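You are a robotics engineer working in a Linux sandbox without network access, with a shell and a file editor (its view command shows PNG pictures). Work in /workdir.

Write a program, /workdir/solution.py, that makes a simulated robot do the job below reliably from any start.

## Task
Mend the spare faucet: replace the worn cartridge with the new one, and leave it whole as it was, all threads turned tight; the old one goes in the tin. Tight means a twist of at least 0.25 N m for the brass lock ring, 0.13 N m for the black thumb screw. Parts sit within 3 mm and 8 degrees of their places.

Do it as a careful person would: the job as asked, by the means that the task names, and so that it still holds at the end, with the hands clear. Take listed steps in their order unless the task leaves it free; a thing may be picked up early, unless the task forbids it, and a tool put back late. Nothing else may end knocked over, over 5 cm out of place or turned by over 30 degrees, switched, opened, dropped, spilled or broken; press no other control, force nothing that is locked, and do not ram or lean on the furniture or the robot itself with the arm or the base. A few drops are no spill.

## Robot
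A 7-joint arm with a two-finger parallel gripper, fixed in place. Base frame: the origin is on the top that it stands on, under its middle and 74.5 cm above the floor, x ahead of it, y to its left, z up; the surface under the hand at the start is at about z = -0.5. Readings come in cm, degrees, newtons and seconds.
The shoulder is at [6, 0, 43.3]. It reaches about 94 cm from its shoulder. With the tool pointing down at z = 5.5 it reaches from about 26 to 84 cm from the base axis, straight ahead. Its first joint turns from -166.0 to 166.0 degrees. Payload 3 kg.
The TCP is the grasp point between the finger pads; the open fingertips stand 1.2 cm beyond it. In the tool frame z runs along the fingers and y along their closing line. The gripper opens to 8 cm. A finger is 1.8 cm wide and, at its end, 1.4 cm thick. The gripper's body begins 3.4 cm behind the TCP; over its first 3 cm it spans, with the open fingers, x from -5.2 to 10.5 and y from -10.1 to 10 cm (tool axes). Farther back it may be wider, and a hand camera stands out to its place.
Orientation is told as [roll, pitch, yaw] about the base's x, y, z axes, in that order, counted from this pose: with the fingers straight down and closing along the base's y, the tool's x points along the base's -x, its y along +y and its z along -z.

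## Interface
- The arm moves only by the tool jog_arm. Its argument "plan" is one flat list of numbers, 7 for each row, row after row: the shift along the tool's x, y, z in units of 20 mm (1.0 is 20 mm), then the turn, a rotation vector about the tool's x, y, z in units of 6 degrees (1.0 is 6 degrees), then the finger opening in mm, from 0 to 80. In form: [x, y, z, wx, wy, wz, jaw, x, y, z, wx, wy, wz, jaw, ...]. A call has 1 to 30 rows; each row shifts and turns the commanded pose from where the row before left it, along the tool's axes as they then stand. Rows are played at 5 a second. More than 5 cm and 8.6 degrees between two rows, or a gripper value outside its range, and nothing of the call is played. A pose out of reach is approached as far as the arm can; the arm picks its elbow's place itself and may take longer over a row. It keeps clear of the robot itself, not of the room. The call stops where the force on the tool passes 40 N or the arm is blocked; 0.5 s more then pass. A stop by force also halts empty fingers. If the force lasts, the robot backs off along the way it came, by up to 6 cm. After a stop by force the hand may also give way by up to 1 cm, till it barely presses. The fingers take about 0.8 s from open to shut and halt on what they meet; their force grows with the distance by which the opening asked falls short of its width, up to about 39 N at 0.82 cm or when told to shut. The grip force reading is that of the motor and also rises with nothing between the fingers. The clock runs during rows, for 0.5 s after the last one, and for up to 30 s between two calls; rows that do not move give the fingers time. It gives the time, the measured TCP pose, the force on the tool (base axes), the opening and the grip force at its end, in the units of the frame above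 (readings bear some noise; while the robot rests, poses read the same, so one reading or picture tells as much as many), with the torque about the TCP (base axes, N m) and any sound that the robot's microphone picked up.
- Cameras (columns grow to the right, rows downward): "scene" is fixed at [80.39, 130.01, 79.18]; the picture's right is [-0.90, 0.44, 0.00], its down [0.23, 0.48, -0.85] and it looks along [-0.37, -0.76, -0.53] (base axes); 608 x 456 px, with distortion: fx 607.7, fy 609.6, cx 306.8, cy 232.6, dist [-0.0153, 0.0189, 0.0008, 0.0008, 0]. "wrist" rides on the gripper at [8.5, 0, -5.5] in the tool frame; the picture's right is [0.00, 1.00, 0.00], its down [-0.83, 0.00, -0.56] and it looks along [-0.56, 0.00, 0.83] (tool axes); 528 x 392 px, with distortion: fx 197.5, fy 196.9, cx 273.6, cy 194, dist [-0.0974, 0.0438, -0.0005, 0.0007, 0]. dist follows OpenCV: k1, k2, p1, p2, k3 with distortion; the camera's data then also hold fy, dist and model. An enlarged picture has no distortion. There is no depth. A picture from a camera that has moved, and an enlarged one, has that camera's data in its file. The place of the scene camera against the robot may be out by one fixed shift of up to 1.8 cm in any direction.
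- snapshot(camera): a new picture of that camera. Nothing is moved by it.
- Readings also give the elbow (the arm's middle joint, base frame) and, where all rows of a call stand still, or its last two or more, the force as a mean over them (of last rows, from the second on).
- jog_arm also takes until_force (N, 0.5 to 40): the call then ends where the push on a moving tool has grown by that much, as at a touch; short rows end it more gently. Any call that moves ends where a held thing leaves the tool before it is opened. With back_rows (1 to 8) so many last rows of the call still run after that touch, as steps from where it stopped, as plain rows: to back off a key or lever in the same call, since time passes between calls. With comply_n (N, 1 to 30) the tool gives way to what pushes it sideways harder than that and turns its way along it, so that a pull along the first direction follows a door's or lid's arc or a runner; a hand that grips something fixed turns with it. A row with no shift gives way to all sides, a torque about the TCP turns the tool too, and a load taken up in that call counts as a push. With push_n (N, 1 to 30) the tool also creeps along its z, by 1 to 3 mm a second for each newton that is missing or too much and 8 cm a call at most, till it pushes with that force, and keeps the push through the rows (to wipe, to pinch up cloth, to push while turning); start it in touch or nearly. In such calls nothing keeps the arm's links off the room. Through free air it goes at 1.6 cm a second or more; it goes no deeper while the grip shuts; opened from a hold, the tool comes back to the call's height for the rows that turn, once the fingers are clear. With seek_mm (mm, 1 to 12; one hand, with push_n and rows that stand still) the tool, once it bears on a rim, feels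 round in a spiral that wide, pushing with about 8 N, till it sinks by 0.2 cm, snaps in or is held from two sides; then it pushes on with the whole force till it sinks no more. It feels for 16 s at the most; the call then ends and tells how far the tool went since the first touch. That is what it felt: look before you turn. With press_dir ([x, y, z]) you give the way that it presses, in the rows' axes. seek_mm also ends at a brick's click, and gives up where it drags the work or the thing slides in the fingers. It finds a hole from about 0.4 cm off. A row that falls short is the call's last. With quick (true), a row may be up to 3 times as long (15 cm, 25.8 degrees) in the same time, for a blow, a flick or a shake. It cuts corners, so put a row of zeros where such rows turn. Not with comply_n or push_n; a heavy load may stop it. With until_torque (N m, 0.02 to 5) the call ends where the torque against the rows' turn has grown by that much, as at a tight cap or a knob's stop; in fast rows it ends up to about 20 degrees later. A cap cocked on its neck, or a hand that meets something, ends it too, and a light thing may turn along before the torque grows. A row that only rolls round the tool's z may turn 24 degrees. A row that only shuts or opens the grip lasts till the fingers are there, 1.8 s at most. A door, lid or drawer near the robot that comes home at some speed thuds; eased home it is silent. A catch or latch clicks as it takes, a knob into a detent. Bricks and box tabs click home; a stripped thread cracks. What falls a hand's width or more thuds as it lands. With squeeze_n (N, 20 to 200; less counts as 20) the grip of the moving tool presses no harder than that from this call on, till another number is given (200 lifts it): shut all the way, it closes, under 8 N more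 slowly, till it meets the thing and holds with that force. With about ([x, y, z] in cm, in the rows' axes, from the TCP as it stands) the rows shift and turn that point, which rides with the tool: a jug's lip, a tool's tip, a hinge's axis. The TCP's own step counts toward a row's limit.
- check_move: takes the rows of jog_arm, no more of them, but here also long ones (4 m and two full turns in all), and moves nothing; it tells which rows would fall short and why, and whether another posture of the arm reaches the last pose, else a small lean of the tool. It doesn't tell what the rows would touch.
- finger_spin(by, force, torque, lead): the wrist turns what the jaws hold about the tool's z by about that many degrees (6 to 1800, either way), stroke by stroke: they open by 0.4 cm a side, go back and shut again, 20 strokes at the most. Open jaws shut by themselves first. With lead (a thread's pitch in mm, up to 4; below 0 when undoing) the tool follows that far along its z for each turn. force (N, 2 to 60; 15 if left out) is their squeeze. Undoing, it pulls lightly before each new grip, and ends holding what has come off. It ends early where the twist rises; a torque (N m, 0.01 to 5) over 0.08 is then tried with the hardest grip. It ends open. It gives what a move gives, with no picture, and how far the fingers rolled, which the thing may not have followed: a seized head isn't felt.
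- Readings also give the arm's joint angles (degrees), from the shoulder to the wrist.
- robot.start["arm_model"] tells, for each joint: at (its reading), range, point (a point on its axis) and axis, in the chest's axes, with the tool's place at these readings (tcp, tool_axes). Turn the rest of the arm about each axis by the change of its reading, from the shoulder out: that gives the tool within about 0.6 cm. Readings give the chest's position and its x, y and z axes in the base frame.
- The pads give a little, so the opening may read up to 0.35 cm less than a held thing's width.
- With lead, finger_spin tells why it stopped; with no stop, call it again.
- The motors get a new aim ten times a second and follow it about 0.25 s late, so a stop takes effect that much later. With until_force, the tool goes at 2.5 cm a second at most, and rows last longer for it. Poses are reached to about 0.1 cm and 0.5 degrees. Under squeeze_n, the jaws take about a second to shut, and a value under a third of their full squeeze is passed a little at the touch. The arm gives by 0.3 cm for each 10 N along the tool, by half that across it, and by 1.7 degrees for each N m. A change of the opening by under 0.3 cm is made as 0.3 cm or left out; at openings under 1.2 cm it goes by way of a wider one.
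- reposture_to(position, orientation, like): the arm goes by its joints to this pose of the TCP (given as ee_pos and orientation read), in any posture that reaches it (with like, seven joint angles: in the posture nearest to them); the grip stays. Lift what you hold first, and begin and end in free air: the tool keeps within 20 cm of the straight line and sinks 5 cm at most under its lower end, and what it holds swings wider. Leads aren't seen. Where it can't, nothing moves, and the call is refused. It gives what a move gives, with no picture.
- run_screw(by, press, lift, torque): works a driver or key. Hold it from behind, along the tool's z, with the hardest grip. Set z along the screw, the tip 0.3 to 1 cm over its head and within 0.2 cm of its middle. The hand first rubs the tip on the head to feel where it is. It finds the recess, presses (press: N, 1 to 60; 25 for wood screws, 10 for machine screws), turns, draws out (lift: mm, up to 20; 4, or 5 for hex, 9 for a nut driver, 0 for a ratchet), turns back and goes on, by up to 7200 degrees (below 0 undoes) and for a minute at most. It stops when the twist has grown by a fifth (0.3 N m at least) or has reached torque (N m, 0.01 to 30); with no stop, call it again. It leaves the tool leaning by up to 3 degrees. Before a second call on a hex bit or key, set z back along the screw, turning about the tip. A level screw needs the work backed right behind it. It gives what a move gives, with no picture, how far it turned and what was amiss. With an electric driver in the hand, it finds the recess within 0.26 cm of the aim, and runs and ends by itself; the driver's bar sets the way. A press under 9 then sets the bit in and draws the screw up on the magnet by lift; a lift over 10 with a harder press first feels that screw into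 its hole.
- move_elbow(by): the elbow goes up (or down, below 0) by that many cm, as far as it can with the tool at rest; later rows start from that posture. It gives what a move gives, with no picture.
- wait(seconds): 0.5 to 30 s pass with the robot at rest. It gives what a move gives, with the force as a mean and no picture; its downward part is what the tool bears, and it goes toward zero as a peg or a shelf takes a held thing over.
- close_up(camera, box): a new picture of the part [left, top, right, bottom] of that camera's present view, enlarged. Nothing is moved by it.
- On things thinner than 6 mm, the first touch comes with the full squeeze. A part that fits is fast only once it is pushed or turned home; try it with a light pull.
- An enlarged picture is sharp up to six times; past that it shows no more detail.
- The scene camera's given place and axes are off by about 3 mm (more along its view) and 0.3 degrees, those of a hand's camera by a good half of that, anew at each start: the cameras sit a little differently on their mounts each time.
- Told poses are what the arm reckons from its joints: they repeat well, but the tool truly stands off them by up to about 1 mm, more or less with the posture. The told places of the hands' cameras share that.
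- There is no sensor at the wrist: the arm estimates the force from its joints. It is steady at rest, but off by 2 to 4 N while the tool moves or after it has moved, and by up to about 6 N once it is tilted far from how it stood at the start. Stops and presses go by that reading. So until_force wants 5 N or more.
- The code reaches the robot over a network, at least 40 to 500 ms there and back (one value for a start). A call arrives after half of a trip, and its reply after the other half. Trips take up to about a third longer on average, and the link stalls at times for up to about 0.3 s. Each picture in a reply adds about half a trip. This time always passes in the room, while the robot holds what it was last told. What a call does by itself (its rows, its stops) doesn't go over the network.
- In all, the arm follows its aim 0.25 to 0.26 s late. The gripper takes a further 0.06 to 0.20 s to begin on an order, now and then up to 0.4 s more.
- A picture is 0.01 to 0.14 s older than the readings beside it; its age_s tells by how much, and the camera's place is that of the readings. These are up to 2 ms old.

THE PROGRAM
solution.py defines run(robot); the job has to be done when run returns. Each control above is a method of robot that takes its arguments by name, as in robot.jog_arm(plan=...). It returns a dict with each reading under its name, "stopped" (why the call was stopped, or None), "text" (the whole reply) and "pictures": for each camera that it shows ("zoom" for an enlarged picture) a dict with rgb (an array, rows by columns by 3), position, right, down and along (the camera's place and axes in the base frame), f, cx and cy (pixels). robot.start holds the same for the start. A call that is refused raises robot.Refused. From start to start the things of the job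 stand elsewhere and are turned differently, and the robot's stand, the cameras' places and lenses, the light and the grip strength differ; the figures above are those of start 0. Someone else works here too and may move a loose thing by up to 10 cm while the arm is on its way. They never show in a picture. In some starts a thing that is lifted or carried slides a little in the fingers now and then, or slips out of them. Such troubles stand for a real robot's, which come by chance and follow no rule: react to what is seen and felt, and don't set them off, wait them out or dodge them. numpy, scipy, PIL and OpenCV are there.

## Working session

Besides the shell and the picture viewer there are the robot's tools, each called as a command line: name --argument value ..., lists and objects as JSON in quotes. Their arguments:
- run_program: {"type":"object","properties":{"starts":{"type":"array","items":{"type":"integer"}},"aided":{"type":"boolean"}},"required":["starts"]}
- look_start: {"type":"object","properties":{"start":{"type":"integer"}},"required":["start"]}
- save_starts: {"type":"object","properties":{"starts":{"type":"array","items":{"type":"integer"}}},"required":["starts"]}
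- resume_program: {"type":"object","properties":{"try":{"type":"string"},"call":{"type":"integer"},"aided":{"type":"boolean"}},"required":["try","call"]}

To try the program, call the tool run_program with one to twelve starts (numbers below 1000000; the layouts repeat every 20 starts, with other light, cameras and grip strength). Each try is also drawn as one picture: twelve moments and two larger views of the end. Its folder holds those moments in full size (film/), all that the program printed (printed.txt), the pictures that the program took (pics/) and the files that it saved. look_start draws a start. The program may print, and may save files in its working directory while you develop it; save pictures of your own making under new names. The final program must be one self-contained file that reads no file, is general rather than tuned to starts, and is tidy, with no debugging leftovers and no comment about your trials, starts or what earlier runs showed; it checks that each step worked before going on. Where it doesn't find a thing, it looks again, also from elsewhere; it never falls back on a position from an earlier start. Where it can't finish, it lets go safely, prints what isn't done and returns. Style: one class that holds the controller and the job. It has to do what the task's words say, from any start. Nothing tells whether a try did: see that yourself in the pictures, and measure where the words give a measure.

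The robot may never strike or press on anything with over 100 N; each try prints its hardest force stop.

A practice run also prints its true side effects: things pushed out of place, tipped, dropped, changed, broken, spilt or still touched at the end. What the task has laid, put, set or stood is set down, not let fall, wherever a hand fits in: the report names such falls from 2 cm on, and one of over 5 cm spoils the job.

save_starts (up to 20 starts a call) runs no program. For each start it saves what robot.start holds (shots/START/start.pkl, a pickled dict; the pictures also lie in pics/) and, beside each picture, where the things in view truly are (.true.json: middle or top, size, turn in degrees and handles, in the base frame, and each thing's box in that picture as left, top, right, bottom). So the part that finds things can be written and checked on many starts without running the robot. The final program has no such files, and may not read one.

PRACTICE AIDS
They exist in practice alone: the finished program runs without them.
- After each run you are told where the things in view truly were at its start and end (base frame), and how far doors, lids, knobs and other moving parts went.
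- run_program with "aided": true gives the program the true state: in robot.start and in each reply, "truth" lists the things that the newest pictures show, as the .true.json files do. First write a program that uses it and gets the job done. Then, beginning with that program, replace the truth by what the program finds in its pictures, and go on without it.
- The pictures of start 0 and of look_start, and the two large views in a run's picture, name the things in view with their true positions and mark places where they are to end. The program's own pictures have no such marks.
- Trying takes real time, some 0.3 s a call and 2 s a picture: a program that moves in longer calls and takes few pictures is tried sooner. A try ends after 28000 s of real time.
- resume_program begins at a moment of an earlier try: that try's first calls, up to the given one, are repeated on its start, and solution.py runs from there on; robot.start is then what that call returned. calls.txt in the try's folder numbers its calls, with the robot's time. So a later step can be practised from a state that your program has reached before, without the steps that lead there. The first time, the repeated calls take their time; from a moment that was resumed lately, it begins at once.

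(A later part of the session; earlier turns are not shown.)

```bash
cd /workdir && sed -n 1,480p dev/main.py
```

```text
"""Mends the spare faucet: strips it, puts the worn cartridge in the tin and rebuilds it round the new one.

Lengths are in cm and angles in degrees; poses are 4 x 4 matrices. Things are modelled as convex solids,
which are matched to the edges and colours of wrist pictures and kept clear of in moves.
"""
from contextlib import suppress
from itertools import product
from types import SimpleNamespace

import cv2
import numpy as np
from numpy.linalg import inv, norm
from scipy import ndimage
from scipy.spatial.transform import Rotation

# Kinds of marks on a solid: two kinds of edge, then the colours of faces. EVEN is like its surroundings.
CREASE, OUTLINE, PLAIN, BLACK, WHITE, BRASS, BLUE, RED, CHROME, GREEN, EVEN = range(11)

# Per part, at the nominal size: what carries it and how high; how far above that seat it first meets
# its counterpart, and how far above it is clear; its width and the height of the fingertips in a grip;
# the turns between equal grips and between equal seats; the fingertips' opening, height and force in
# a press on its top.
PARTS = {name: SimpleNamespace(**dict(zip(
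    ('carrier', 'seat', 'entry', 'clear', 'width', 'tips', 'grips', 'seats', 'straddle', 'top', 'push'), row)))
    for name, row in {
        'worn': ('faucet', 6.20, 3.3, 5.1, 0.94, 5.50, 90, 90, 2.8, 4.08, 26),
        'new': ('faucet', 6.20, 3.3, 5.1, 0.94, 5.50, 90, 90, 2.8, 4.08, 26),
        'ring': ('faucet', 9.14, 1.3, 5.4, 4.48, 0.40, 10, 20, 2.8, 1.72, 8),
        'dome': ('faucet', 8.94, 2.0, 5.6, 5.11, 0.55, 10, 20, 2.4, 2.81, 26),
        'lever': ('faucet', 11.93, 1.5, 2.7, 3.62, 0.40, 360, 360, 2.8, 2.02, 10),
        'screw': ('lever', 0.73, 1.3, 2.7, 1.99, 1.50, 20, 20, 0.6, 2.38, 8)}.items()}

# Per part: the tilts at which it may be left on the board, best first; from those below 90 it rights itself.
TILTS = {'worn': (0, 8, 90), 'ring': (0, 15, 30, 45, 90, 105, 180), 'lever': (0, 15, 30, 45, 58, 70, 180),
         'new': (0, 8, 90), 'dome': (0, 15, 30, 45, 90, 105, 180), 'screw': (90, 105, 180)}

# Per round part: the heights at which it can be gripped from any side, best first, with its widths there.
GIRTHS = {'worn': [(5.3, 2.3), (3.0, 3.3), (1.3, 3.3)], 'ring': [(0.55, 4.48)], 'screw': [(1.8, 1.99)],
          'new': [(5.3, 2.3), (3.0, 3.3), (1.3, 3.3)], 'dome': [(1.0, 5.11)]}

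# Per thread: its pitch and its length in turns; the twist that counts as tight and the twist not to pass.
THREADS = {'ring': SimpleNamespace(pitch=0.15, turns=3.2, tight=0.3, ample=0.42),
           'screw': SimpleNamespace(pitch=0.07, turns=4.3, tight=0.15, ample=0.35)}
FASTENERS = {'lever': 'screw', 'ring': 'ring'}
RUNNING_TWIST = 0.3  # N m; much more would turn the whole faucet

TIP = 1.2           # from the TCP to the fingertips
PLAY = 1.3          # how much wider than a part the fingers open
BOARD_THICKNESS = 0.85
TIN_RIM, TIN_FLOOR = 2.7, 0.4
FAIR_MATCH, GOOD_MATCH, SURE_MATCH = 0.33, 0.38, 0.48
SHOULDER = np.array([6.0, 0.0])
FINGERS_DOWN = np.diag([-1.0, 1.0, -1.0, 1.0])
GRID = np.stack(np.meshgrid(np.arange(-40, 100, 0.5), np.arange(-100, 100, 0.5)), -1)


# ---------------------------------------------------------------- poses

def shift(x=0.0, y=0.0, z=0.0):
    pose = np.eye(4)
    pose[:3, 3] = x, y, z
    return pose


def turn(x=0.0, y=0.0, z=0.0):
    pose = np.eye(4)
    pose[:3, :3] = cv2.Rodrigues(np.radians([x, y, z]))[0]
    return pose


def nudge(by):
    return shift(*by[:3]) @ turn(*by[3:6])


def scaling(factor):
    return np.diag([factor, factor, factor, 1.0])


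def apply(pose, points):
    return points @ np.swapaxes(pose[..., :3, :3], -1, -2) + pose[..., None, :3, 3]


def unit(vectors):
    return vectors / np.maximum(norm(vectors, axis=-1, keepdims=True), 1e-9)


def rotvec(pose):
    return Rotation.from_matrix(pose[:3, :3]).as_rotvec(degrees=True)


def heading(pose):
    return np.degrees(np.arctan2(pose[1, 0] - pose[0, 1], pose[0, 0] + pose[1, 1]))


def spacing(first, second):
    """Horizontal distance between two poses."""
    return norm(first[:2, 3] - second[:2, 3])


def tilt(pose):
    return np.degrees(np.arccos(np.clip(pose[2, 2], -1, 1)))


def radius(pose):
    return norm(pose[:2, 3] - SHOULDER)


def outward(pose):
    return unit(pose[:2, 3] - SHOULDER)


def within_radii(pose, least, most):
    """The pose, shifted toward or away from the shoulder until it lies between two radii."""
    return shift(*outward(pose) * (np.clip(radius(pose), least, most) - radius(pose))) @ pose


def within_reach(pose):
    return within_radii(pose, np.interp(pose[2, 3], [7, 12, 17], [25, 29, 31]), 78)


def easy_heading(pose):
    """The tool's heading at which the last joint is in the middle of its range."""
    return np.degrees(np.arctan2(*outward(pose)[::-1])) + 45


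def wrist_turn(pose):
    return (heading(pose @ FINGERS_DOWN) - easy_heading(pose) + 180) % 360 - 180


def strain(pose):
    """The cost of a tool pose to the wrist, which bends little toward the base; infinite beyond the arm's range."""
    x, y = outward(pose)
    bend = 1.3 * (radius(pose) - 44) + 1.2 * pose[2, 3] - 86 * pose[:2, 2] @ [x, y]
    cramp = 90 * abs(pose[:2, 2] @ [-y, x]) - bend
    stretch = radius(pose) - 28 * pose[:2, 2] @ [x, y]
    if pose[2, 2] > -0.3 or abs(pose[2, 1]) > 0.75 or cramp > 32 or stretch > 81 or abs(wrist_turn(pose)) > 150:
        return np.inf
    return (wrist_turn(pose) / 70) ** 2 + 10 * abs(pose[2, 1]) + max(0, cramp - 12) / 3 + 2 * max(0, stretch - 76)


def over(pose, height, wrist):
    """A tool pose with the fingers down, at some height over a pose."""
    place = shift(*pose[:2, 3], pose[2, 3] + height)
    return place @ turn(z=easy_heading(place) + wrist) @ FINGERS_DOWN


def between(start, goal, step, angle=8.0):
    """Tool poses along a straight line, turning the way round that the wrist allows."""
    first, last = (easy_heading(pose) + wrist_turn(pose) for pose in (start, goal))
    lean = rotvec(inv(start) @ turn(z=first - last) @ goal)
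    way = goal[:3, 3] - start[:3, 3]
    count = int(max(norm(way) / step, (norm(lean) + abs(last - first)) / angle)) + 1
    poses = []
    for share in np.arange(1, count + 1) / count:
        poses.append(turn(z=share * (last - first)) @ start @ turn(*share * lean))
        poses[-1][:3, 3] = start[:3, 3] + share * way
    return poses


# ---------------------------------------------------------------- solids

def loft(lower, upper, side=PLAIN, cap=PLAIN, sole=PLAIN):
    """The convex solid between two outlines: its face planes, and marks on its edges and coloured faces.

    A mark is a row of position, direction, the normals of the faces on either side, and kind.
    """
    lower, upper = np.array(lower, float), np.array(upper, float)
    along = np.roll(lower, -1, 0) - lower
    walls = unit(np.cross(along, upper - lower))
    axis = np.tile(unit(np.cross(along[0], along[1])), (len(walls), 1))
    marks = []

    def strew(starts, ends, lefts, rights, kind, pitch):
        for start, end, left, right in zip(starts, ends, lefts, rights):
            count = max(1, round(norm(end - start) / pitch))
            for share in (np.arange(count) + 0.5) / count:
                marks.append([*(start + share * (end - start)), *unit(end - start), *left, *right, kind])

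    for rim, facing in ((lower, -axis), (upper, axis)):
        strew(rim, np.roll(rim, -1, 0), walls, facing, CREASE, 0.3)
    strew(lower, upper, walls, np.roll(walls, 1, 0), CREASE if len(walls) == 4 else OUTLINE, 0.3)
    few = slice(None, None, 1 if len(walls) == 4 else 2)
    if side != PLAIN:
        feet, heads = ((rim + np.roll(rim, -1, 0))[few] / 2 for rim in (lower, upper))
        strew(feet, heads, walls[few], walls[few], side, 0.6)
    for rim, facing, colour in ((lower, -axis, sole), (upper, axis, cap)):
        if colour != PLAIN:
            inner = 0.8 * rim[few] + 0.2 * rim.mean(0)
            strew(inner, np.roll(inner, -1, 0), facing, facing, colour, 0.6)
    normals = np.vstack([walls, -axis[0], axis[0]])
    offsets = (normals * np.vstack([lower, lower[0], upper[0]])).sum(1)
    return SimpleNamespace(normals=normals, offsets=offsets, marks=np.array(marks))


def rod(z0, z1, r0, r1=None, **colours):
    angles = np.linspace(0, 2 * np.pi, max(12, round(20 * r0)), endpoint=False)
    return loft(*([(r * np.cos(a), r * np.sin(a), z) for a in angles] for z, r in ((z0, r0), (z1, r1 or r0))),
                **colours)


def box(x0, x1, y0, y1, z0, z1, rise=0.0, **colours):
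    return loft(*([(x0, y0, z), (x1, y0, z + rise), (x1, y1, z + rise), (x0, y1, z)] for z in (z0, z1)), **colours)


def moved(solids, pose):
    """Solids carried to a pose, which may also scale them."""
    size = norm(pose[:3, 0])
    rotation = pose[:3, :3].T / size
    carried = []
    for solid in solids:
        normals = solid.normals @ rotation
        directions = (solid.marks[:, 3:12].reshape(-1, 3) @ rotation).reshape(-1, 9)
        carried.append(SimpleNamespace(normals=normals, offsets=solid.offsets * size + normals @ pose[:3, 3],
                                       marks=np.c_[apply(pose, solid.marks[:, :3]), directions, solid.marks[:, 12]]))
    return carried


def skin(solids, stride=1):
    return np.vstack([solid.marks[::stride, :3] for solid in solids])


def distance(points, solids):
    """A lower bound of the distance from each set of points to the solids."""
    return np.min([(points @ solid.normals.T - solid.offsets).max(-1).min(-1) for solid in solids], 0)


def faucet_solids(scale):
    """The shapes of the faucet and its parts, each standing on its origin; spout and handle point along x."""
    def cartridge(foot, shell):
        return [rod(0.64, 1.92, 1.65, side=foot), rod(1.92, 4.14, 1.65, side=shell, cap=shell),
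                rod(4.14, 5.49, 1.15, side=shell, cap=shell), box(-0.46, 0.46, -0.46, 0.46, 5.49, 7.21, side=BRASS),
                rod(7.01, 7.21, 0.225), box(-0.1, 0.1, -0.1, 0.1, 0, 0.1)]

    shapes = {
        'faucet': [box(-5.2, 5.2, -5.71, 5.71, 0, 1.28, cap=BLACK), rod(1.28, 1.6, 2.83), rod(1.6, 8.96, 2.57),
                   rod(8.96, 10.07, 1.87, side=BRASS), box(2.2, 11.22, -1.24, 1.24, 4.85, 5.1, 1.55, cap=CHROME)],
        'worn': cartridge(PLAIN, BRASS),
        'new': cartridge(BLUE, WHITE),
        'ring': [rod(0, 1.82, 2.16, side=BRASS, cap=BRASS, sole=BRASS), rod(1.3, 1.82, 1.22), rod(0, 0.5, 1.9)],
        'dome': [rod(0, 2.03, 2.57, side=CHROME, sole=CHROME), rod(2.03, 2.84, 2.57, 1.62, side=CHROME),
                 rod(2.3, 2.84, 1.29), rod(0, 0.5, 2.35)],
        'lever': [rod(0.06, 1.87, 1.81, side=CHROME, sole=CHROME), rod(1.87, 2.02, 1.81, 1.71, cap=CHROME),
                  box(1.5, 8.3, -0.91, 0.91, 1.43, 1.82, 0.77, cap=CHROME, sole=CHROME),
                  box(7.23, 7.81, 0.16, 0.74, 2.28, 2.48, 0.065, cap=BLUE),
                  box(7.23, 7.81, -0.74, -0.16, 2.28, 2.48, 0.065, cap=RED), box(-0.5, 0.5, -0.5, 0.5, 0.06, 0.5)],
        'screw': [rod(0, 1.33, 0.2), rod(1.33, 2.15, 1.04, side=BLACK, sole=BLACK),
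                  rod(2.15, 2.33, 1.04, 0.9, cap=BLACK)]}
    return {name: moved(solids, scaling(scale)) for name, solids in shapes.items()}


def attitudes(name):
    """Rotations, about 30 degrees apart, that cover the ways in which a part can lie."""
    if name == 'lever':
        return [turn(z=yaw) @ turn(x=roll) for yaw, roll in product(range(0, 360, 30), repeat=2)]
    return [turn(z=yaw) @ turn(y=pitch) for pitch in range(0, 181, 30)
            for yaw in range(0, 360, {0: 120, 30: 45, 150: 45, 180: 120}.get(pitch, 30))]


def resting(solids, attitude):
    """The pose of a shape that lies in some attitude on a level top, centred on the origin."""
    points = apply(attitude, skin(solids))
    return shift(*-(points.min(0) + points.max(0))[:2] / 2, -points[:, 2].min()) @ attitude


def top_grasps(name, scale):
    """Tool poses for gripping a part from its top, in its own frame, their costs and the part's width there."""
    part = PARTS[name]
    goals, costs = [], []
    for lean in (0, 10, -10, 20, -20, 30, -30, 38, -38, 45, -45, 52, -52):
        tips = part.tips * scale + (0.2 if name == 'screw' else 0.9) * abs(np.sin(np.radians(lean)))
        for skew in (0, 25, -25) if name == 'lever' else (0,):
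            for yaw in range(skew, 360 + skew, part.grips):
                goals.append(shift(z=tips) @ turn(z=yaw) @ turn(y=lean) @ shift(z=TIP) @ FINGERS_DOWN)
                costs.append(abs(lean) / 5 + abs(skew) / 8)
    return goals, costs, part.width * scale


def spare_grasps(name, scale, solids, pose):
    """Sets of the same for shifting a part however it lies: the lever by its handle, the others across their axes."""
    if name == 'lever':
        roll, width = (90, 0.39) if abs(pose[2, 1]) > 0.7 else (0, 2.0)
        holds, yaws = [(shift(7 * scale, 0, 2.25 * scale) @ turn(x=roll), width)], (0, 180)
    else:
        holds, yaws = [(shift(z=height * scale), width) for height, width in GIRTHS[name]], range(0, 360, 15)
    ground, tips = apply(pose, skin(solids))[:, 2].min() + 0.15, np.array([[-0.9, 0, TIP], [0.9, 0, TIP]])
    for hold, width in holds:
        goals, costs = [], []
        for yaw, lean in product(yaws, range(0, 360, 5)):
            goal = hold @ turn(z=yaw) @ turn(y=lean) @ shift(z=TIP / 2) @ FINGERS_DOWN
            goals.append(shift(*pose[2, :3] * max(ground - apply(pose @ goal, tips)[:, 2].min(), 0)) @ goal)
            costs.append(50 * goal[2, 2] + (25 * goal[0, 2] if name == 'lever' else -15 * goal[2, 0]))
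        yield goals, costs, width * scale


PALM = [box(-3.2, 3.2, -10.2, 10.2, -16, -3.4), box(-5.3, 0, -2.5, 2.5, -11, -4.2), box(0, 10, -1, 1, -11, -6),
        *moved([box(-1.3, 1.3, -2.2, 2.2, -3, 0)], shift(8.5, 0, -5.5) @ turn(y=-34)), box(-5, 5, -5, 5, -33, -10)]
PALM_IN_VIEW = [box(-2, 2, -10.2, 10.2, -11, -3.65)]
FINGER = [box(-0.9, 0.9, 0, 1.4, -1, TIP), box(-1, 1, 0.6, 3, -3.4, -1)]
STAND = [box(-21, 14.7, -14.7, 21.2, -2, 10.2), box(-10, 15, -10, 10, 10, 52)]


def finger_solids(opening):
    return moved(FINGER, shift(y=opening / 2)) + moved(FINGER, turn(z=180) @ shift(y=opening / 2))


# ---------------------------------------------------------------- pictures

def camera_pose(picture):
    return np.vstack([np.transpose([picture[key] for key in ('right', 'down', 'along', 'position')]), [0, 0, 0, 1]])


def colour_maps(rgb):
    hue, saturation, value = cv2.split(cv2.cvtColor(rgb, cv2.COLOR_RGB2HSV))
    green = (hue > 85) & (hue < 185) & (saturation > 0.08) & (value > 0.06)
    if green.any():
        green &= saturation > 0.45 * np.percentile(saturation[green], 75)
    maps = np.zeros((EVEN + 1, *hue.shape), bool)
    maps[BLACK] = (value < 0.45) & (saturation * value < 0.08) & ~green
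    maps[WHITE] = (value > 0.2) & (saturation < 0.3) & ~green
    maps[BRASS] = (hue > 15) & (hue < 80) & (saturation > 0.3)
    maps[BLUE] = (hue > 190) & (hue < 240) & (saturation > 0.35)
    maps[RED] = ((hue > 335) | (hue < 18)) & (saturation > 0.3) & (saturation * value > 0.08)
    maps[CHROME], maps[GREEN] = ~green & ~(maps[BRASS] & (saturation > 0.45)), green
    maps[EVEN] = norm(rgb - cv2.medianBlur(np.uint8(255 * rgb), 31) / 255, axis=-1) < 0.12
    return maps


def edge_strength(slopes, across):
    """How clearly, from 0 to 1, the picture changes in the given directions and not along them."""
    x, y = across[..., :1], across[..., 1:]
    strength = norm(slopes[0] * x + slopes[1] * y, axis=-1) - 1.5 * norm(slopes[1] * x - slopes[0] * y, axis=-1)
    return np.maximum(strength, 0) / (np.maximum(strength, 0) + 0.012)


def edge_distances(slopes):
    """For eight directions, the distance from each pixel to the nearest edge across that direction."""
    rows, columns = np.indices(slopes[0].shape[:2], np.float32)
    maps = []
    for angle in np.arange(8) * np.pi / 8:
        x, y = across = np.float32([np.cos(angle), np.sin(angle)])
        strength = edge_strength(slopes, across)
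        beside = np.maximum(cv2.remap(strength, columns + x, rows + y, cv2.INTER_LINEAR),
                            cv2.remap(strength, columns - x, rows - y, cv2.INTER_LINEAR))
        maps.append(cv2.distanceTransform(np.uint8((strength < beside) | (strength < 0.4)), cv2.DIST_L2, 3))
    return np.minimum(maps, 999)


def tint_of(grey_pixels):
    grey = np.median(np.float32(grey_pixels).reshape(-1, 3), 0) + 1
    return grey / grey.mean()


def study(picture, mount_error, tint, screens):
    """An undistorted picture as a view: its camera, edges and colours, and the solids that hide things in it."""
    rgb = cv2.GaussianBlur(np.float32(picture['rgb']) / 255, (0, 0), 0.9)
    slopes = [cv2.Sobel(np.sqrt(rgb + 0.03), cv2.CV_32F, *order) / 8 for order in ((1, 0), (0, 1))]
    return SimpleNamespace(camera=camera_pose(picture) @ mount_error, focal=picture['f'],
                           centre=np.array([picture['cx'], picture['cy']]), size=np.array(rgb.shape[1::-1]),
                           slopes=slopes, distances=edge_distances(slopes), screens=screens,
                           colours=colour_maps(np.minimum(rgb / tint, 1 / tint.max())))


def project(view, points):
    return points[..., :2] / np.maximum(points[..., 2:], 0.1) * view.focal + view.centre


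def pixel_indices(view, points):
    """Rows and columns of points in the camera's frame, and which of them lie within the picture."""
    pixels = project(view, points).round().astype(int)
    within = ((pixels >= 0) & (pixels < view.size)).all(-1)
    return pixels[..., 1] * within, pixels[..., 0] * within, within


def hidden(points, eye, solids):
    """Which points the solids hide from the eye."""
    found = np.zeros(len(points), bool)
    for solid in solids:
        outside = points @ solid.normals.T - solid.offsets + 0.03
        leaving = (eye - points) @ solid.normals.T
        crossing = -outside / np.where(leaving == 0, 1e-9, leaving)
        found |= np.where(leaving < 0, crossing, 0).max(1) < np.where(leaving >= 0, crossing, 1).min(1)
    return found


def facing(view, solids, pose, most=2000):
    """Marks of a shape on the side that the camera sees; glossy faces that do not look up mirror the board."""
    eye = (inv(pose) @ view.camera)[:3, 3]
    marks = np.vstack([solid.marks for solid in solids])
    left, right = ((unit(eye - marks[:, :3]) * marks[:, i:i + 3]).sum(1) > 0.25 * (marks[:, 12] > OUTLINE)
                   for i in (6, 9))
    marks = marks[np.where(marks[:, 12] == OUTLINE, left ^ right, left | right)]
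    mirrors = np.isin(marks[:, 12], (BLACK, CHROME)) & (marks[:, 6:9] @ pose[2, :3] < 0.5)
    if (marks[~mirrors, 12] > OUTLINE).sum() > 3:
        marks = marks[~mirrors]
    marks = marks[::len(marks) // most + 1]
    return marks[~hidden(marks[:, :3], eye, solids)]


def visible(view, solids, pose, most=2000):
    marks = facing(view, solids, pose, most)
    return marks[~hidden(apply(pose, marks[:, :3]), view.camera[:3, 3], view.screens)]


def trace(view, pose, marks):
    """Pixels of marks, the directions across their edges, and which lie within the picture."""
    seen = inv(view.camera) @ pose
    pixels = project(view, apply(seen, marks[:, :3]))
    along = unit(project(view, apply(seen, marks[:, :3] + 0.01 * marks[:, 3:6])) - pixels)
    return pixels, along[:, ::-1] * [1, -1], ((pixels > 2) & (pixels < view.size - 3)).all(1)


def nearest_edges(view, pixels, across, spread):
    """How far across each mark the likeliest edge lies, and how well it fits."""
    steps = np.arange(-2.5 * spread - 2, 2.5 * spread + 2, 0.5)
    probes = np.float32(pixels[:, None] + steps[:, None] * across[:, None])
    slopes = [cv2.remap(slope, probes, None, cv2.INTER_CUBIC) for slope in view.slopes]
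    strength = edge_strength(slopes, across[:, None])
    weights = strength * (strength == ndimage.maximum_filter1d(strength, 5)) * np.exp(-0.5 * (steps / spread) ** 2)
    return weights ** 3 @ steps / ((weights ** 3).sum(1) + 1e-9), weights.max(1)


def rough_match(view, poses, marks, blur):
    """Quick scores of many poses of a shape, whose edges may be off by some pixels."""
    kinds = marks[:, 12].astype(int)
    across = trace(view, poses[0], marks)[1]
    ways = np.round(np.arctan2(across[:, 1], across[:, 0]) * 8 / np.pi).astype(int) % 8
    rows, columns, within = pixel_indices(view, apply(inv(view.camera) @ poses, marks[:, :3]))

    def mean(values, chosen):
        return np.where(within, values, 0.4)[:, chosen].sum(1) / max(chosen.sum(), 1)

    edges = mean(np.exp(-0.5 * (view.distances[ways, rows, columns] / blur) ** 2), kinds <= OUTLINE)
    return edges * (0.3 + 0.7 * mean(view.colours[kinds, rows, columns], kinds > OUTLINE))


def match(view, solids, pose):
    """How well, from 0 to 1, the edges and colours of a view agree with a shape at a pose."""
    marks = visible(view, solids, pose)
    kinds = marks[:, 12].astype(int)
    pixels, across, within = trace(view, pose, marks)
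    edge, face = within & (kinds <= OUTLINE), within & (kinds > OUTLINE)
    if edge.sum() < 15 or not face.any() or within.mean() < 0.5:
        return 0.0
    columns, rows = pixels[face].round().astype(int).T
    weights = nearest_edges(view, pixels[edge], across[edge], 1.5)[1]
    exposure = min(1.4 * len(marks) / len(facing(view, solids, pose)), 1)
    return exposure * weights.sum() / (len(weights) + 5) * (0.3 + 0.7 * view.colours[kinds[face], rows, columns].mean())


def polish(sights, place, found, slack, spreads):
    """Improve the parameters of the pose place(view, parameters) by drawing marks onto edges in some views."""
    for spread in spreads:
        rows, gaps = [np.diag(1 / slack)], [-found / slack]
        for view, marks in sights:
            pixels, across, within = trace(view, place(view, found), marks)
            edge = within & (marks[:, 12] <= OUTLINE)
            if edge.any():
                offsets, weights = nearest_edges(view, pixels[edge], across[edge], spread)
                weights = np.sqrt(weights) / (1.5 * spread)
                poses = inv(view.camera) @ [place(view, found + step) for step in 1e-4 * np.eye(len(slack))]
                motion = project(view, apply(poses, marks[edge, :3])) - pixels[edge]
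                rows.append(((motion * across[edge]).sum(-1) * 1e4 * weights).T)
                gaps.append(offsets * weights)
        found = found + np.linalg.lstsq(np.vstack(rows), np.concatenate(gaps), rcond=None)[0]
    return found


def shortlist(views, solids, guesses, scatter, pivot, blur):
    """Of many random poses near some guesses, those that roughly fit best: score, pivot, nudge and the rest."""
    draws = np.random.default_rng(0).uniform(-1, 1, (min(4000, 100000 // len(guesses)), 6)) * scatter
    draws[0] = 0
    nudges = np.array([nudge(draw) for draw in draws])
    found = []
    for guess in guesses:
        outer = shift(*apply(guess, skin(solids)).mean(0)) if pivot is None else pivot
        inner = inv(outer) @ guess
        scores = sum(rough_match(view, outer @ nudges @ inner, facing(view, solids, guess, 1500 // blur), blur)
                     for view in views)
        found += [(scores[i], outer, draws[i], inner) for i in np.argsort(-scores)[:23 // len(guesses) + 1]]
    return sorted(found, key=lambda entry: -entry[0])
```

```bash
cd /workdir && sed -n 480,920p dev/main.py
```

```text
    return sorted(found, key=lambda entry: -entry[0])


def locate(views, solids, guesses, scatter, pivot=None):
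    """The best score and pose of a shape near some guesses; the worst of several views counts half.

    scatter tells how far it may be shifted along and turned about the axes of the pivot; without a
    pivot, these are the base's axes through the shape's middle.
    """
    scatter = slack = np.maximum(scatter, 1e-3)
    for count, blur in ((24, 10), (10, 5)) if len(guesses) > 1 else ():
        best = shortlist(views, solids, guesses, scatter, pivot, blur)[:count]
        guesses, scatter = [outer @ nudge(by) @ inner for _, outer, by, inner in best], 0.45 * scatter
    found = shortlist(views, solids, guesses, scatter, pivot, 3)
    for count, spreads in ((24, (5, 4, 3, 2, 1.5)), (3, (2, 1.5, 1.5, 1.5))):
        best, found = sorted(found, key=lambda entry: -entry[0])[:count], []
        for _, outer, by, inner in best:
            sights = [(view, visible(view, solids, outer @ nudge(by) @ inner)) for view in views]
            by = polish(sights, lambda _, by: outer @ nudge(by) @ inner, by, slack / 2, spreads)
            scores = sorted(match(view, solids, outer @ nudge(by) @ inner) for view in views)
            found.append((np.mean(scores + scores[1:]), outer, by, inner))
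    score, outer, by, inner = max(found, key=lambda entry: entry[0])
    return score, outer @ nudge(by) @ inner


def locate_loose(views, name, solids, guesses, scatter):
    """The same for a part that may lie any way: upright if that fits as well, a round one with its y axis level."""
    score, pose = locate(views, solids, guesses, scatter)
    middle = shift(*skin(solids).mean(0))
    upright = shift(*(pose @ middle)[:3, 3]) @ turn(z=heading(pose)) @ inv(middle)
    rival = locate(views, solids, [upright], [0.5, 0.5, 1, 0, 0, 10])
    if tilt(pose) > 30 and name != 'lever':
        pose = pose @ turn(z=np.degrees(np.arctan2(-pose[2, 1], -pose[2, 0])))
    return rival if rival[0] > 0.94 * score else (score, pose)


def chart(view, height):
    """For each colour, a map of the grid at some height: 1 where the view shows it, -1 another, 0 nothing."""
    points = np.insert(GRID.reshape(-1, 2), 2, height, 1)
    rows, columns, shown = pixel_indices(view, apply(inv(view.camera), points))
    shown[shown] = ~hidden(points[shown], view.camera[:3, 3], view.screens)
    return (shown * (2 * view.colours[:, rows, columns] - 1)).reshape(-1, *GRID.shape[:2])


def cell(pose):
    """The row and column of the grid under a pose."""
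    return tuple(np.int32((pose[:2, 3] - GRID[0, 0]) / (GRID[1, 1] - GRID[0, 0]))[::-1])


def patches(mask):
    """The grid points of each connected patch of a map, largest first, without specks and threads."""
    labels, count = ndimage.label(ndimage.binary_opening(mask, np.ones((2, 2))))
    return sorted((GRID[labels == label + 1] for label in range(count)), key=len, reverse=True)


def rectangle(points, height):
    """The pose, with x along the short side, and the half sizes of the least rectangle round some points."""
    centre, sizes, angle = cv2.minAreaRect(np.float32(points))
    return shift(*centre, height) @ turn(z=angle + 90 * (sizes[0] > sizes[1])), np.sort(sizes) / 2


def inside(points, frame, half_sizes):
    """Which level points lie in a rectangle."""
    return (abs((points - frame[:2, 3]) @ frame[:2, :2]) < half_sizes).all(-1)


class FaucetMender:
    """The arm's controller, its knowledge of where things are, and the job."""

    def __init__(self, robot):
        self.robot = robot
        self.troubles = RuntimeError, LookupError, robot.Refused
        self.setbacks, self.dice = 0, np.random.default_rng(0)
        self.state = self.tool = None
        self.read(robot.start)
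        self.aim, self.opening = self.tool, 8.0
        self.lens = robot.start['pictures']['wrist']
        self.mount, self.mount_error = inv(self.tool) @ camera_pose(self.lens), np.eye(4)
        self.view, self.tints = None, []
        self.floor, self.scale, self.solids = 0.4, 1.0, faucet_solids(1.0)
        self.furniture = list(STAND)
        self.board, self.board_size, self.tin_size = np.eye(4), np.full(2, np.inf), np.zeros(2)
        # Each thing's carrier and its pose on that; chains of carriers end in 'room', 'hand' or 'lost'.
        self.places = {name: (part.carrier, shift(z=part.seat)) for name, part in PARTS.items()}
        self.places.update({name: ('lost', np.eye(4)) for name in ('faucet', 'tin', 'new')})
        self.threaded = set(THREADS)

    # ------------------------------------------------------------ where things are

    def chain(self, name):
        """A thing and all that carry it."""
        return [name, *self.chain(self.places[name][0])] if name in self.places else [name]

    def pose(self, name):
        if name not in self.places:
            return self.tool if name == 'hand' else np.eye(4)
        carrier, relative = self.places[name]
        return self.pose(carrier) @ relative

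    def note(self, name, carrier, pose=None):
        self.places[name] = carrier, inv(self.pose(carrier)) @ (self.pose(name) if pose is None else pose)

    def held(self):
        return next((name for name, (carrier, _) in self.places.items() if carrier == 'hand'), None)

    def seat(self, name):
        return self.pose(PARTS[name].carrier) @ shift(z=PARTS[name].seat * self.scale)

    def height(self, name):
        """How far a part stands above its seat."""
        return self.pose(name)[2, 3] - self.seat(name)[2, 3]

    def shape(self, name, without=()):
        """The solids of a thing and of what it carries, in its own frame."""
        solids = list(self.solids.get(name, []))
        for load, (carrier, relative) in self.places.items():
            if carrier == name and load not in without:
                solids += moved(self.shape(load, without), relative)
        return solids

    def on_board(self, points, margin=0.0):
        return inside(points, self.board, self.board_size - margin)

    def in_tin(self, point):
        return inside(point, self.pose('tin'), self.tin_size - 1)

    # ------------------------------------------------------------ moving

    def read(self, reply):
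        self.state = reply
        self.tool = shift(*reply['ee_pos'])
        self.tool[:3, :3] = Rotation.from_euler('xyz', reply['orientation'], degrees=True).as_matrix()
        self.tool = self.tool @ FINGERS_DOWN

    def rows(self, poses):
        steps = [inv(start) @ goal for start, goal in zip([self.aim, *poses], poses)]
        return [float(value) for step in steps for value in (*step[:3, 3] / 2, *rotvec(step) / 6, 10 * self.opening)]

    def play(self, poses, **options):
        """Lead the commanded pose through some poses; False where a touch or twist ends the move early."""
        for first in range(0, len(poses), 30):
            chunk = poses[first:first + 30]
            self.read(self.robot.jog_arm(plan=self.rows(chunk), **options))
            reason = self.state['stopped'] or ('out of reach' if 'out of reach' in self.state['text'] else '')
            if "row's line" in reason:
                way = unit((chunk[-1] - self.aim)[:3, 3])
                self.aim = shift(*way * (way @ (self.tool - self.aim)[:3, 3])) @ self.aim
                return False
            self.aim = self.tool if reason or 'seek_mm' in options else chunk[-1]
            if self.held() and ('left the tool' in reason or self.state['width'] < 0.15):
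                self.note(self.held(), 'lost')
                raise RuntimeError('a part slipped out of the fingers')
            if 'torque grew' in reason or 'passed its limit' in reason and 'until_force' in options:
                return False
            if reason and 'seek_mm' not in options:
                raise RuntimeError(reason)
        return True

    def go(self, goal, speed=10.0, force=None):
        return self.play(between(self.aim, goal, speed / 5), **({'until_force': force} if force else {}))

    def steer(self, goal, speed, force):
        """Go to a goal, making up for how far the tool now stands off its commanded pose."""
        return self.go(goal @ inv(self.tool) @ self.aim, speed, force)

    def rise(self, by, speed=8.0, force=None):
        return self.go(shift(z=by) @ self.aim, speed, force)

    def roll(self, angle, speed=75.0, **options):
        """Turn about the tool's axis; positive is clockwise from above."""
        count = int(np.ceil(5 * abs(angle) / speed))
        return self.play([self.aim @ turn(z=angle * (i + 1) / count) for i in range(count)], **options)

    def fingers(self, opening, squeeze=200):
        self.opening = min(opening, 8.0)
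        self.play([self.aim], squeeze_n=squeeze)

    def headroom(self, points):
        """The least height of some points over the board, the tin's floor or the bench."""
        ground = TIN_FLOOR * self.in_tin(points[:, :2]) - BOARD_THICKNESS * ~self.on_board(points[:, :2], -0.5)
        return (points[:, 2] - self.floor - ground).min()

    def clearance(self, poses, target=None):
        """The hand's least gap to anything, at each pose; the fingers and their load may touch the target."""
        fingers = finger_solids(self.opening or self.state['width'] + PLAY)
        loads = [solid.marks[:, :3] for solid in self.shape('hand')]
        front = fingers + [box(*np.c_[load.min(0), load.max(0)].ravel()) for load in loads]
        hand, palm, tips = skin(PALM + front, 4), skin(PALM, 3), skin(fingers)
        things = [(skin(solids, 5), side) for solids, side in
                  ((self.shape('room'), PALM), (self.shape('room', [target]), front)) if solids]
        return np.array([min(distance(apply(pose, hand), self.furniture),
                             self.headroom(apply(pose, palm)), 3 * self.headroom(apply(pose, tips)) + 0.5,
                             *(distance(apply(inv(pose), thing), side) for thing, side in things)) for pose in poses])

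    def roomiest(self, poses, target):
        """The first of some tool poses that has ample room, or else the one with the most."""
        return poses[self.clearance(poses, target).clip(max=1).argmax()]

    def reachable(self, stops):
        poses = []
        for start, goal in zip([self.aim, *stops], stops):
            poses += between(start, goal, 30, 60)
        return 'fall short' not in self.robot.check_move(plan=self.rows(poses))['text']

    def route(self, goal, then):
        """The lowest clear way up, across and down to a goal, if the arm can follow it and go on from there."""
        ends = self.clearance([self.aim, goal]) - 0.2
        needs = min(1.0, ends[0]), min(1.8, *ends), min(1.0, ends[1])
        lowest = max(self.aim[2, 3], goal[2, 3])
        if max(self.aim[2, 2], goal[2, 2]) > -0.96:  # low and near the base, a change of lean turns the wrist over
            lowest = max(lowest, 55 - max(31, min(radius(self.aim), radius(goal))))
        refusals = 0
        for height, slant in product(np.arange(lowest, max(lowest + 1, 30), 2), (0, 0.5, 1)):
            stops = [within_reach(shift(*np.r_[slant * end[:2, 2] / end[2, 2], 1] * (height - end[2, 3])) @ end)
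                     for end in (self.aim, goal)] + [goal]
            if all(self.clearance(between(start, end, 1.5)).min() > need
                   for start, end, need in zip([self.aim, *stops], stops, needs)):
                if self.reachable([*stops, *then]):
                    return stops
                refusals += 1
                if refusals == 4:
                    break
        return None

    def reposture(self, pose, like):
        orientation = Rotation.from_matrix((pose @ FINGERS_DOWN)[:3, :3]).as_euler('xyz', degrees=True)
        with suppress(self.robot.Refused):
            self.read(self.robot.reposture_to(position=pose[:3, 3].tolist(), orientation=orientation.tolist(),
                                              like=[float(angle) for angle in like]))
            self.aim = pose

    def centre_elbow(self):
        """Bring the elbow back where it has wandered sideways, in steps so small that the tool hardly stirs."""
        before = np.inf
        while 18 < abs(self.state['joint angles'][2]) < before - 2 and self.clearance([self.aim])[0] > 1:
            joints = self.state['joint angles']
            before = abs(joints[2])
            self.reposture(self.aim, joints + np.clip(joints[2], -20, 20) * np.array([1, 0, -1, 0, 0, 0, 0]))

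    def travel(self, goal, then=()):
        """Go through free air to a goal; False, without a move, where there is no way."""
        stops = self.route(goal, then)
        if stops is None:
            return False
        self.play([*between(self.aim, stops[0], 2.5), stops[0], *between(*stops[:2], 2.5)])
        self.centre_elbow()
        if not self.go(goal, 2.5, 10):
            raise RuntimeError('something is in the way')
        drift = inv(self.aim) @ self.tool
        self.aim = self.aim @ nudge(0.25 * np.r_[drift[:3, 3], rotvec(drift)])
        return True

    def approach(self, goals, costs, lift, target=None):
        """Hover over the best of some tool poses that is clear and within reach; tell which it is."""
        costs = costs + self.dice.uniform(0, self.setbacks, len(goals)) + [strain(goal) for goal in goals]
        usable = [i for i in np.argsort(costs)[:500] if costs[i] < np.inf]
        gaps = dict(zip(usable, self.clearance([goals[i] for i in usable], target)))
        for i in sorted((i for i in usable if gaps[i] > 0.3), key=lambda i: costs[i] + 3 * max(0, 1.6 - gaps[i]))[:16]:
            hovers = [shift(z=lift) @ goals[i]] + ([] if self.held() else [goals[i] @ shift(z=-lift)])
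            if self.travel(self.roomiest(hovers, target), [shift(z=-0.5) @ goals[i]]):
                return i
        raise LookupError('no clear way within reach')

    # ------------------------------------------------------------ looking

    def look(self, points=None, margin=0.0, sought=None):
        """Take a new wrist view, enlarged round some points or whole; the grey palm in it gives the light's tint."""
        size = np.array(self.lens['rgb'].shape[1::-1])
        middle = half = size / 2
        if points is not None:
            seen = apply(inv(self.tool @ self.mount), points)
            depths = np.maximum(seen[:, 2:], 3)
            rays = np.clip(seen[:, :2] / depths, -1.6, 1.6)
            bend = np.polyval([*self.lens['dist'][1::-1], 1], (rays ** 2).sum(1, keepdims=True))
            pixels = rays * bend * self.lens['f'] + [self.lens['cx'], self.lens['cy']]
            border = margin * self.lens['f'] / depths
            low, high = np.clip([(pixels - border).min(0), (pixels + border).max(0)], 0, size)
            half = size / 2 * max(*(high - low) / size, 1 / 6)
            middle = np.clip((low + high) / 2, half, size - half)
        frame = [int(round(value)) for value in (*middle - half, *middle + half)]
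        picture = self.robot.close_up(camera='wrist', box=frame)['pictures']['zoom']
        if points is None:
            self.tints.append(tint_of(picture['rgb'][-15:]))
        hand = moved(PALM_IN_VIEW + finger_solids(self.state['width']) + self.shape('hand', [sought]), self.tool)
        self.view = study(picture, self.mount_error, np.median(self.tints, 0),
                          hand + self.shape('room', [sought, 'tin']) + self.furniture)
        return self.view

    def look_for(self, name, guesses, scatter):
        return self.look(apply(np.array(guesses), skin(self.shape(name), 5)).reshape(-1, 3), 1 + scatter[0], name)

    def see(self, name, scatter, guesses=None):
        """Look for a thing near its known pose or some guesses; note its pose if it is there."""
        guesses, carrier = guesses or [self.pose(name)], self.places[name][0]
        score, pose = locate([self.look_for(name, guesses, scatter)], self.shape(name), guesses, scatter,
                             self.tool if carrier == 'hand' else None)
        if score > FAIR_MATCH:
            self.note(name, 'room' if carrier == 'lost' else carrier, pose)
        return score > FAIR_MATCH

    def see_standing(self, name):
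        """Look for a thing that should stand or lie where it was."""
        return self.see(name, [1.2, 1.2, 0.02, 0, 0, {'ring': 0, 'dome': 0, 'faucet': 12}.get(name, 25)])

    def see_held(self):
        """Measure how the held part sits in the fingers, where it may have slid."""
        name = self.held()
        spin = 12 if name == 'lever' else 1
        return self.see(name, [0.4, 0.05, 0.5, 1, 7, spin]) or self.see(name, [0.8, 0.1, 1, 2, 25, 2 * spin])

    def lookouts(self, name):
        """Places to look down on: where a thing was last, then the rest of the board."""
        return [self.pose(name), *(self.board @ shift(y=side * self.board_size[1]) for side in (0, 1, -1))]

    def circle(self, place):
        """Bring the camera to three sides in turn, over the point of the board that is nearest to a place."""
        local = np.clip((inv(self.board) @ place)[:2, 3], 9 - self.board_size, self.board_size - 9)
        for wrist in sorted((-115, 0, 115), reverse=bool(wrist_turn(self.aim) > 0)):
            yield self.travel(over(within_radii(self.board @ shift(*local), 38, 70), 27, wrist))

    def oddities(self):
        """A map: -1 where a new view shows the board, the bench, the faucet's plate or the tin, 1 anything else."""
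        maps = chart(self.look(), self.floor + 1.5)
        usual = ((maps[GREEN] > 0) | ndimage.binary_dilation(maps[RED] > 0, np.ones((3, 3)))
                 | (maps[BLACK] > 0) & inside(GRID, self.pose('faucet'), 6.5)
                 | (maps[EVEN] > 0) & ~self.on_board(GRID, 2))
        return abs(maps[GREEN]) * np.where(usual, -1, 1)

    def hunches(self, name, was_loose):
        """Where a part may be, as carrier, guesses and scatter: where it lay, over its seat, or at an odd patch."""
        part, solids = PARTS[name], self.solids[name]
        if was_loose:
            yield 'room', [self.pose(name)], [1.5, 1.5, 0.3, 5, 5, 25]
        if 'room' in self.chain(part.carrier):
            perches = [self.seat(name) @ shift(z=height + 1) @ attitude @ shift(z=-1) for attitude in attitudes(name)
                       for height in np.arange(0.5, part.clear, 1.5) if tilt(attitude) < 65]
            yield part.carrier, perches, [0.8, 0.8, 0.9, 16, 16, 16]
        rests = [resting(solids, attitude) for attitude in attitudes(name)]
        for lookout in self.lookouts(name):
            odd = ndimage.binary_closing(sum(self.oddities() for _ in self.circle(lookout)) > 0, np.ones((3, 3)))
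            sites = [rectangle(patch, self.floor + 0.2) for patch in patches(odd) if 5 < len(patch) < 400]
            sites = [site for site in sites if self.on_board(site[0][:2, 3], -15) and 22 < radius(site[0]) < 82]
            sites.sort(key=lambda site: spacing(site[0], lookout) - 40 * self.on_board(site[0][:2, 3]))
            for site, half_sizes in sites[:5]:
                span = max(1.5, abs(half_sizes[1] - np.ptp(skin(solids), axis=0).max() / 2))
                yield 'room', site @ rests, [span, span, 1.1, 16, 16, 16]

    def search(self, name):
        """Find a part however it lies, by close views from three sides."""
        was_loose = self.places[name][0] == 'room'
        self.note(name, 'lost')
        if 'lost' in self.chain('screw'):
            self.note('screw', 'lost')
        finds = []
        for carrier, guesses, scatter in self.hunches(name, was_loose):
            views = [self.look_for(name, guesses, scatter) for _ in self.circle(np.mean(guesses, 0))]
            score, pose = locate_loose(views, name, self.solids[name], guesses, scatter)
            if carrier == 'room' or apply(inv(self.seat(name)) @ pose, skin(self.solids[name][:1]))[:, 2].min() > -0.5:
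                finds.append((score, pose, carrier))
                if score > SURE_MATCH:
                    break
        score, pose, carrier = max(finds, key=lambda find: find[0], default=(0, None, None))
        if score < GOOD_MATCH:
            raise RuntimeError(f'the {name} part is nowhere to be seen')
        gap = self.headroom(apply(pose, skin(self.solids[name])))
        self.note(name, carrier, shift(z=-gap) @ pose if gap < 0.6 else pose)
        if name == 'lever' and 'lost' in self.chain('screw'):
            with suppress(RuntimeError):
                self.search('screw')

    def see_faucet(self):
        """Find the faucet at a large black patch on the board, which is its plate."""
        plates = patches(self.on_board(GRID, 1.2) & (chart(self.look(), self.floor + 1)[BLACK] > 0))
        scatter = [4, 4, 0.7 if 'lost' in self.chain('faucet') else 0.02, 0, 0, 16]
        turns = [turn(z=yaw) for yaw in range(0, 360, 30)]
        return any(self.see('faucet', scatter, list(shift(*plate.mean(0), self.floor) @ turns)) for plate in plates[:2])

    def see_tin(self):
        """Find the tin as the large red patch on the board."""
        view = self.look()
        rim, foot = (chart(view, self.floor + height)[RED] for height in (TIN_RIM, TIN_FLOOR))
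        for patch in patches((rim > 0) & (foot >= 0) & self.on_board(GRID, -6))[:1]:
            frame, half_sizes = rectangle(patch, self.floor)
            if 3.2 < half_sizes[0] and half_sizes[1] < 8:
                x, y = self.tin_size = half_sizes
                self.solids['tin'] = [box(-x, x, -y, y, 0, TIN_RIM)]
                self.note('tin', 'room', frame)
                return True
        return False

    def find(self, name):
        """Find anything anew, looking from one place after another."""
        if name in PARTS:
            return self.search(name)
        glance = self.see_tin if name == 'tin' else self.see_faucet
        if not any(glance() for lookout in self.lookouts(name) for _ in self.circle(lookout)):
            raise RuntimeError(f'the {name} is nowhere to be seen')

    def first_views(self):
        """The scene camera's view, then the wrist camera's as the hand turns on the spot."""
        picture = self.robot.snapshot(camera='scene')['pictures']['scene']
        paleness = picture['rgb'].min(-1)
        yield study(picture, np.eye(4), tint_of(picture['rgb'][paleness >= np.percentile(paleness, 70)]), [])
        for wrist in (-45, -135, 45, 135):
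            self.centre_elbow()
            self.go(over(self.aim, 0, wrist))
            yield self.look()

    def find_board(self):
        """Find the green board, go to it level, as there may be shelves overhead, and chart it from above."""
        for view in self.first_views():
            found = patches(chart(view, self.floor)[GREEN] > 0)
            if found and len(found[0]) > 1500:
                break
        else:
            raise RuntimeError('the board is nowhere to be seen')
        middle = within_radii(shift(*found[0].mean(0)), 42, 65)
        self.go(over(middle, max(self.aim[2, 3], 33), -90))
        votes = 0
        for wrist in (-135, -45, 45, 135):
            self.centre_elbow()
            self.go(over(middle, 38, wrist))
            votes += chart(self.look(), self.floor)[GREEN]
        self.board, self.board_size = rectangle((patches(votes > 0) or found)[0], self.floor)

    def calibrate(self):
        """Measure the faucet's pose and size, and the camera's error on its mount, from views all round."""
        sights, rows, eyes = [], [], []
        for height, wrist in ((28, 60), (20, 125), (20, 40), (20, -45), (20, -130), (28, -120)):
            if not (self.travel(over(self.pose('faucet'), self.floor + height - self.pose('faucet')[2, 3], wrist))
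                    and self.see('faucet', [1, 1, 1, 0.3, 0.3, 4])):
                raise RuntimeError('the faucet is not where it was')
            sights.append((self.view, visible(self.view, self.shape('faucet'), self.pose('faucet'))))
            eyes.append(self.view.camera[:3, 3])
            rows.append(np.c_[np.eye(3), -self.tool[:3, :2], eyes[-1] - self.pose('faucet')[:3, 3]])
        *position, x, y, scale = np.linalg.lstsq(np.vstack(rows), np.concatenate(eyes), rcond=None)[0]
        rough = shift(*position) @ turn(z=heading(self.pose('faucet')))

        def mount_error(by):
            return inv(self.mount) @ shift(*by[6:8]) @ self.mount @ turn(*by[8:11])
```

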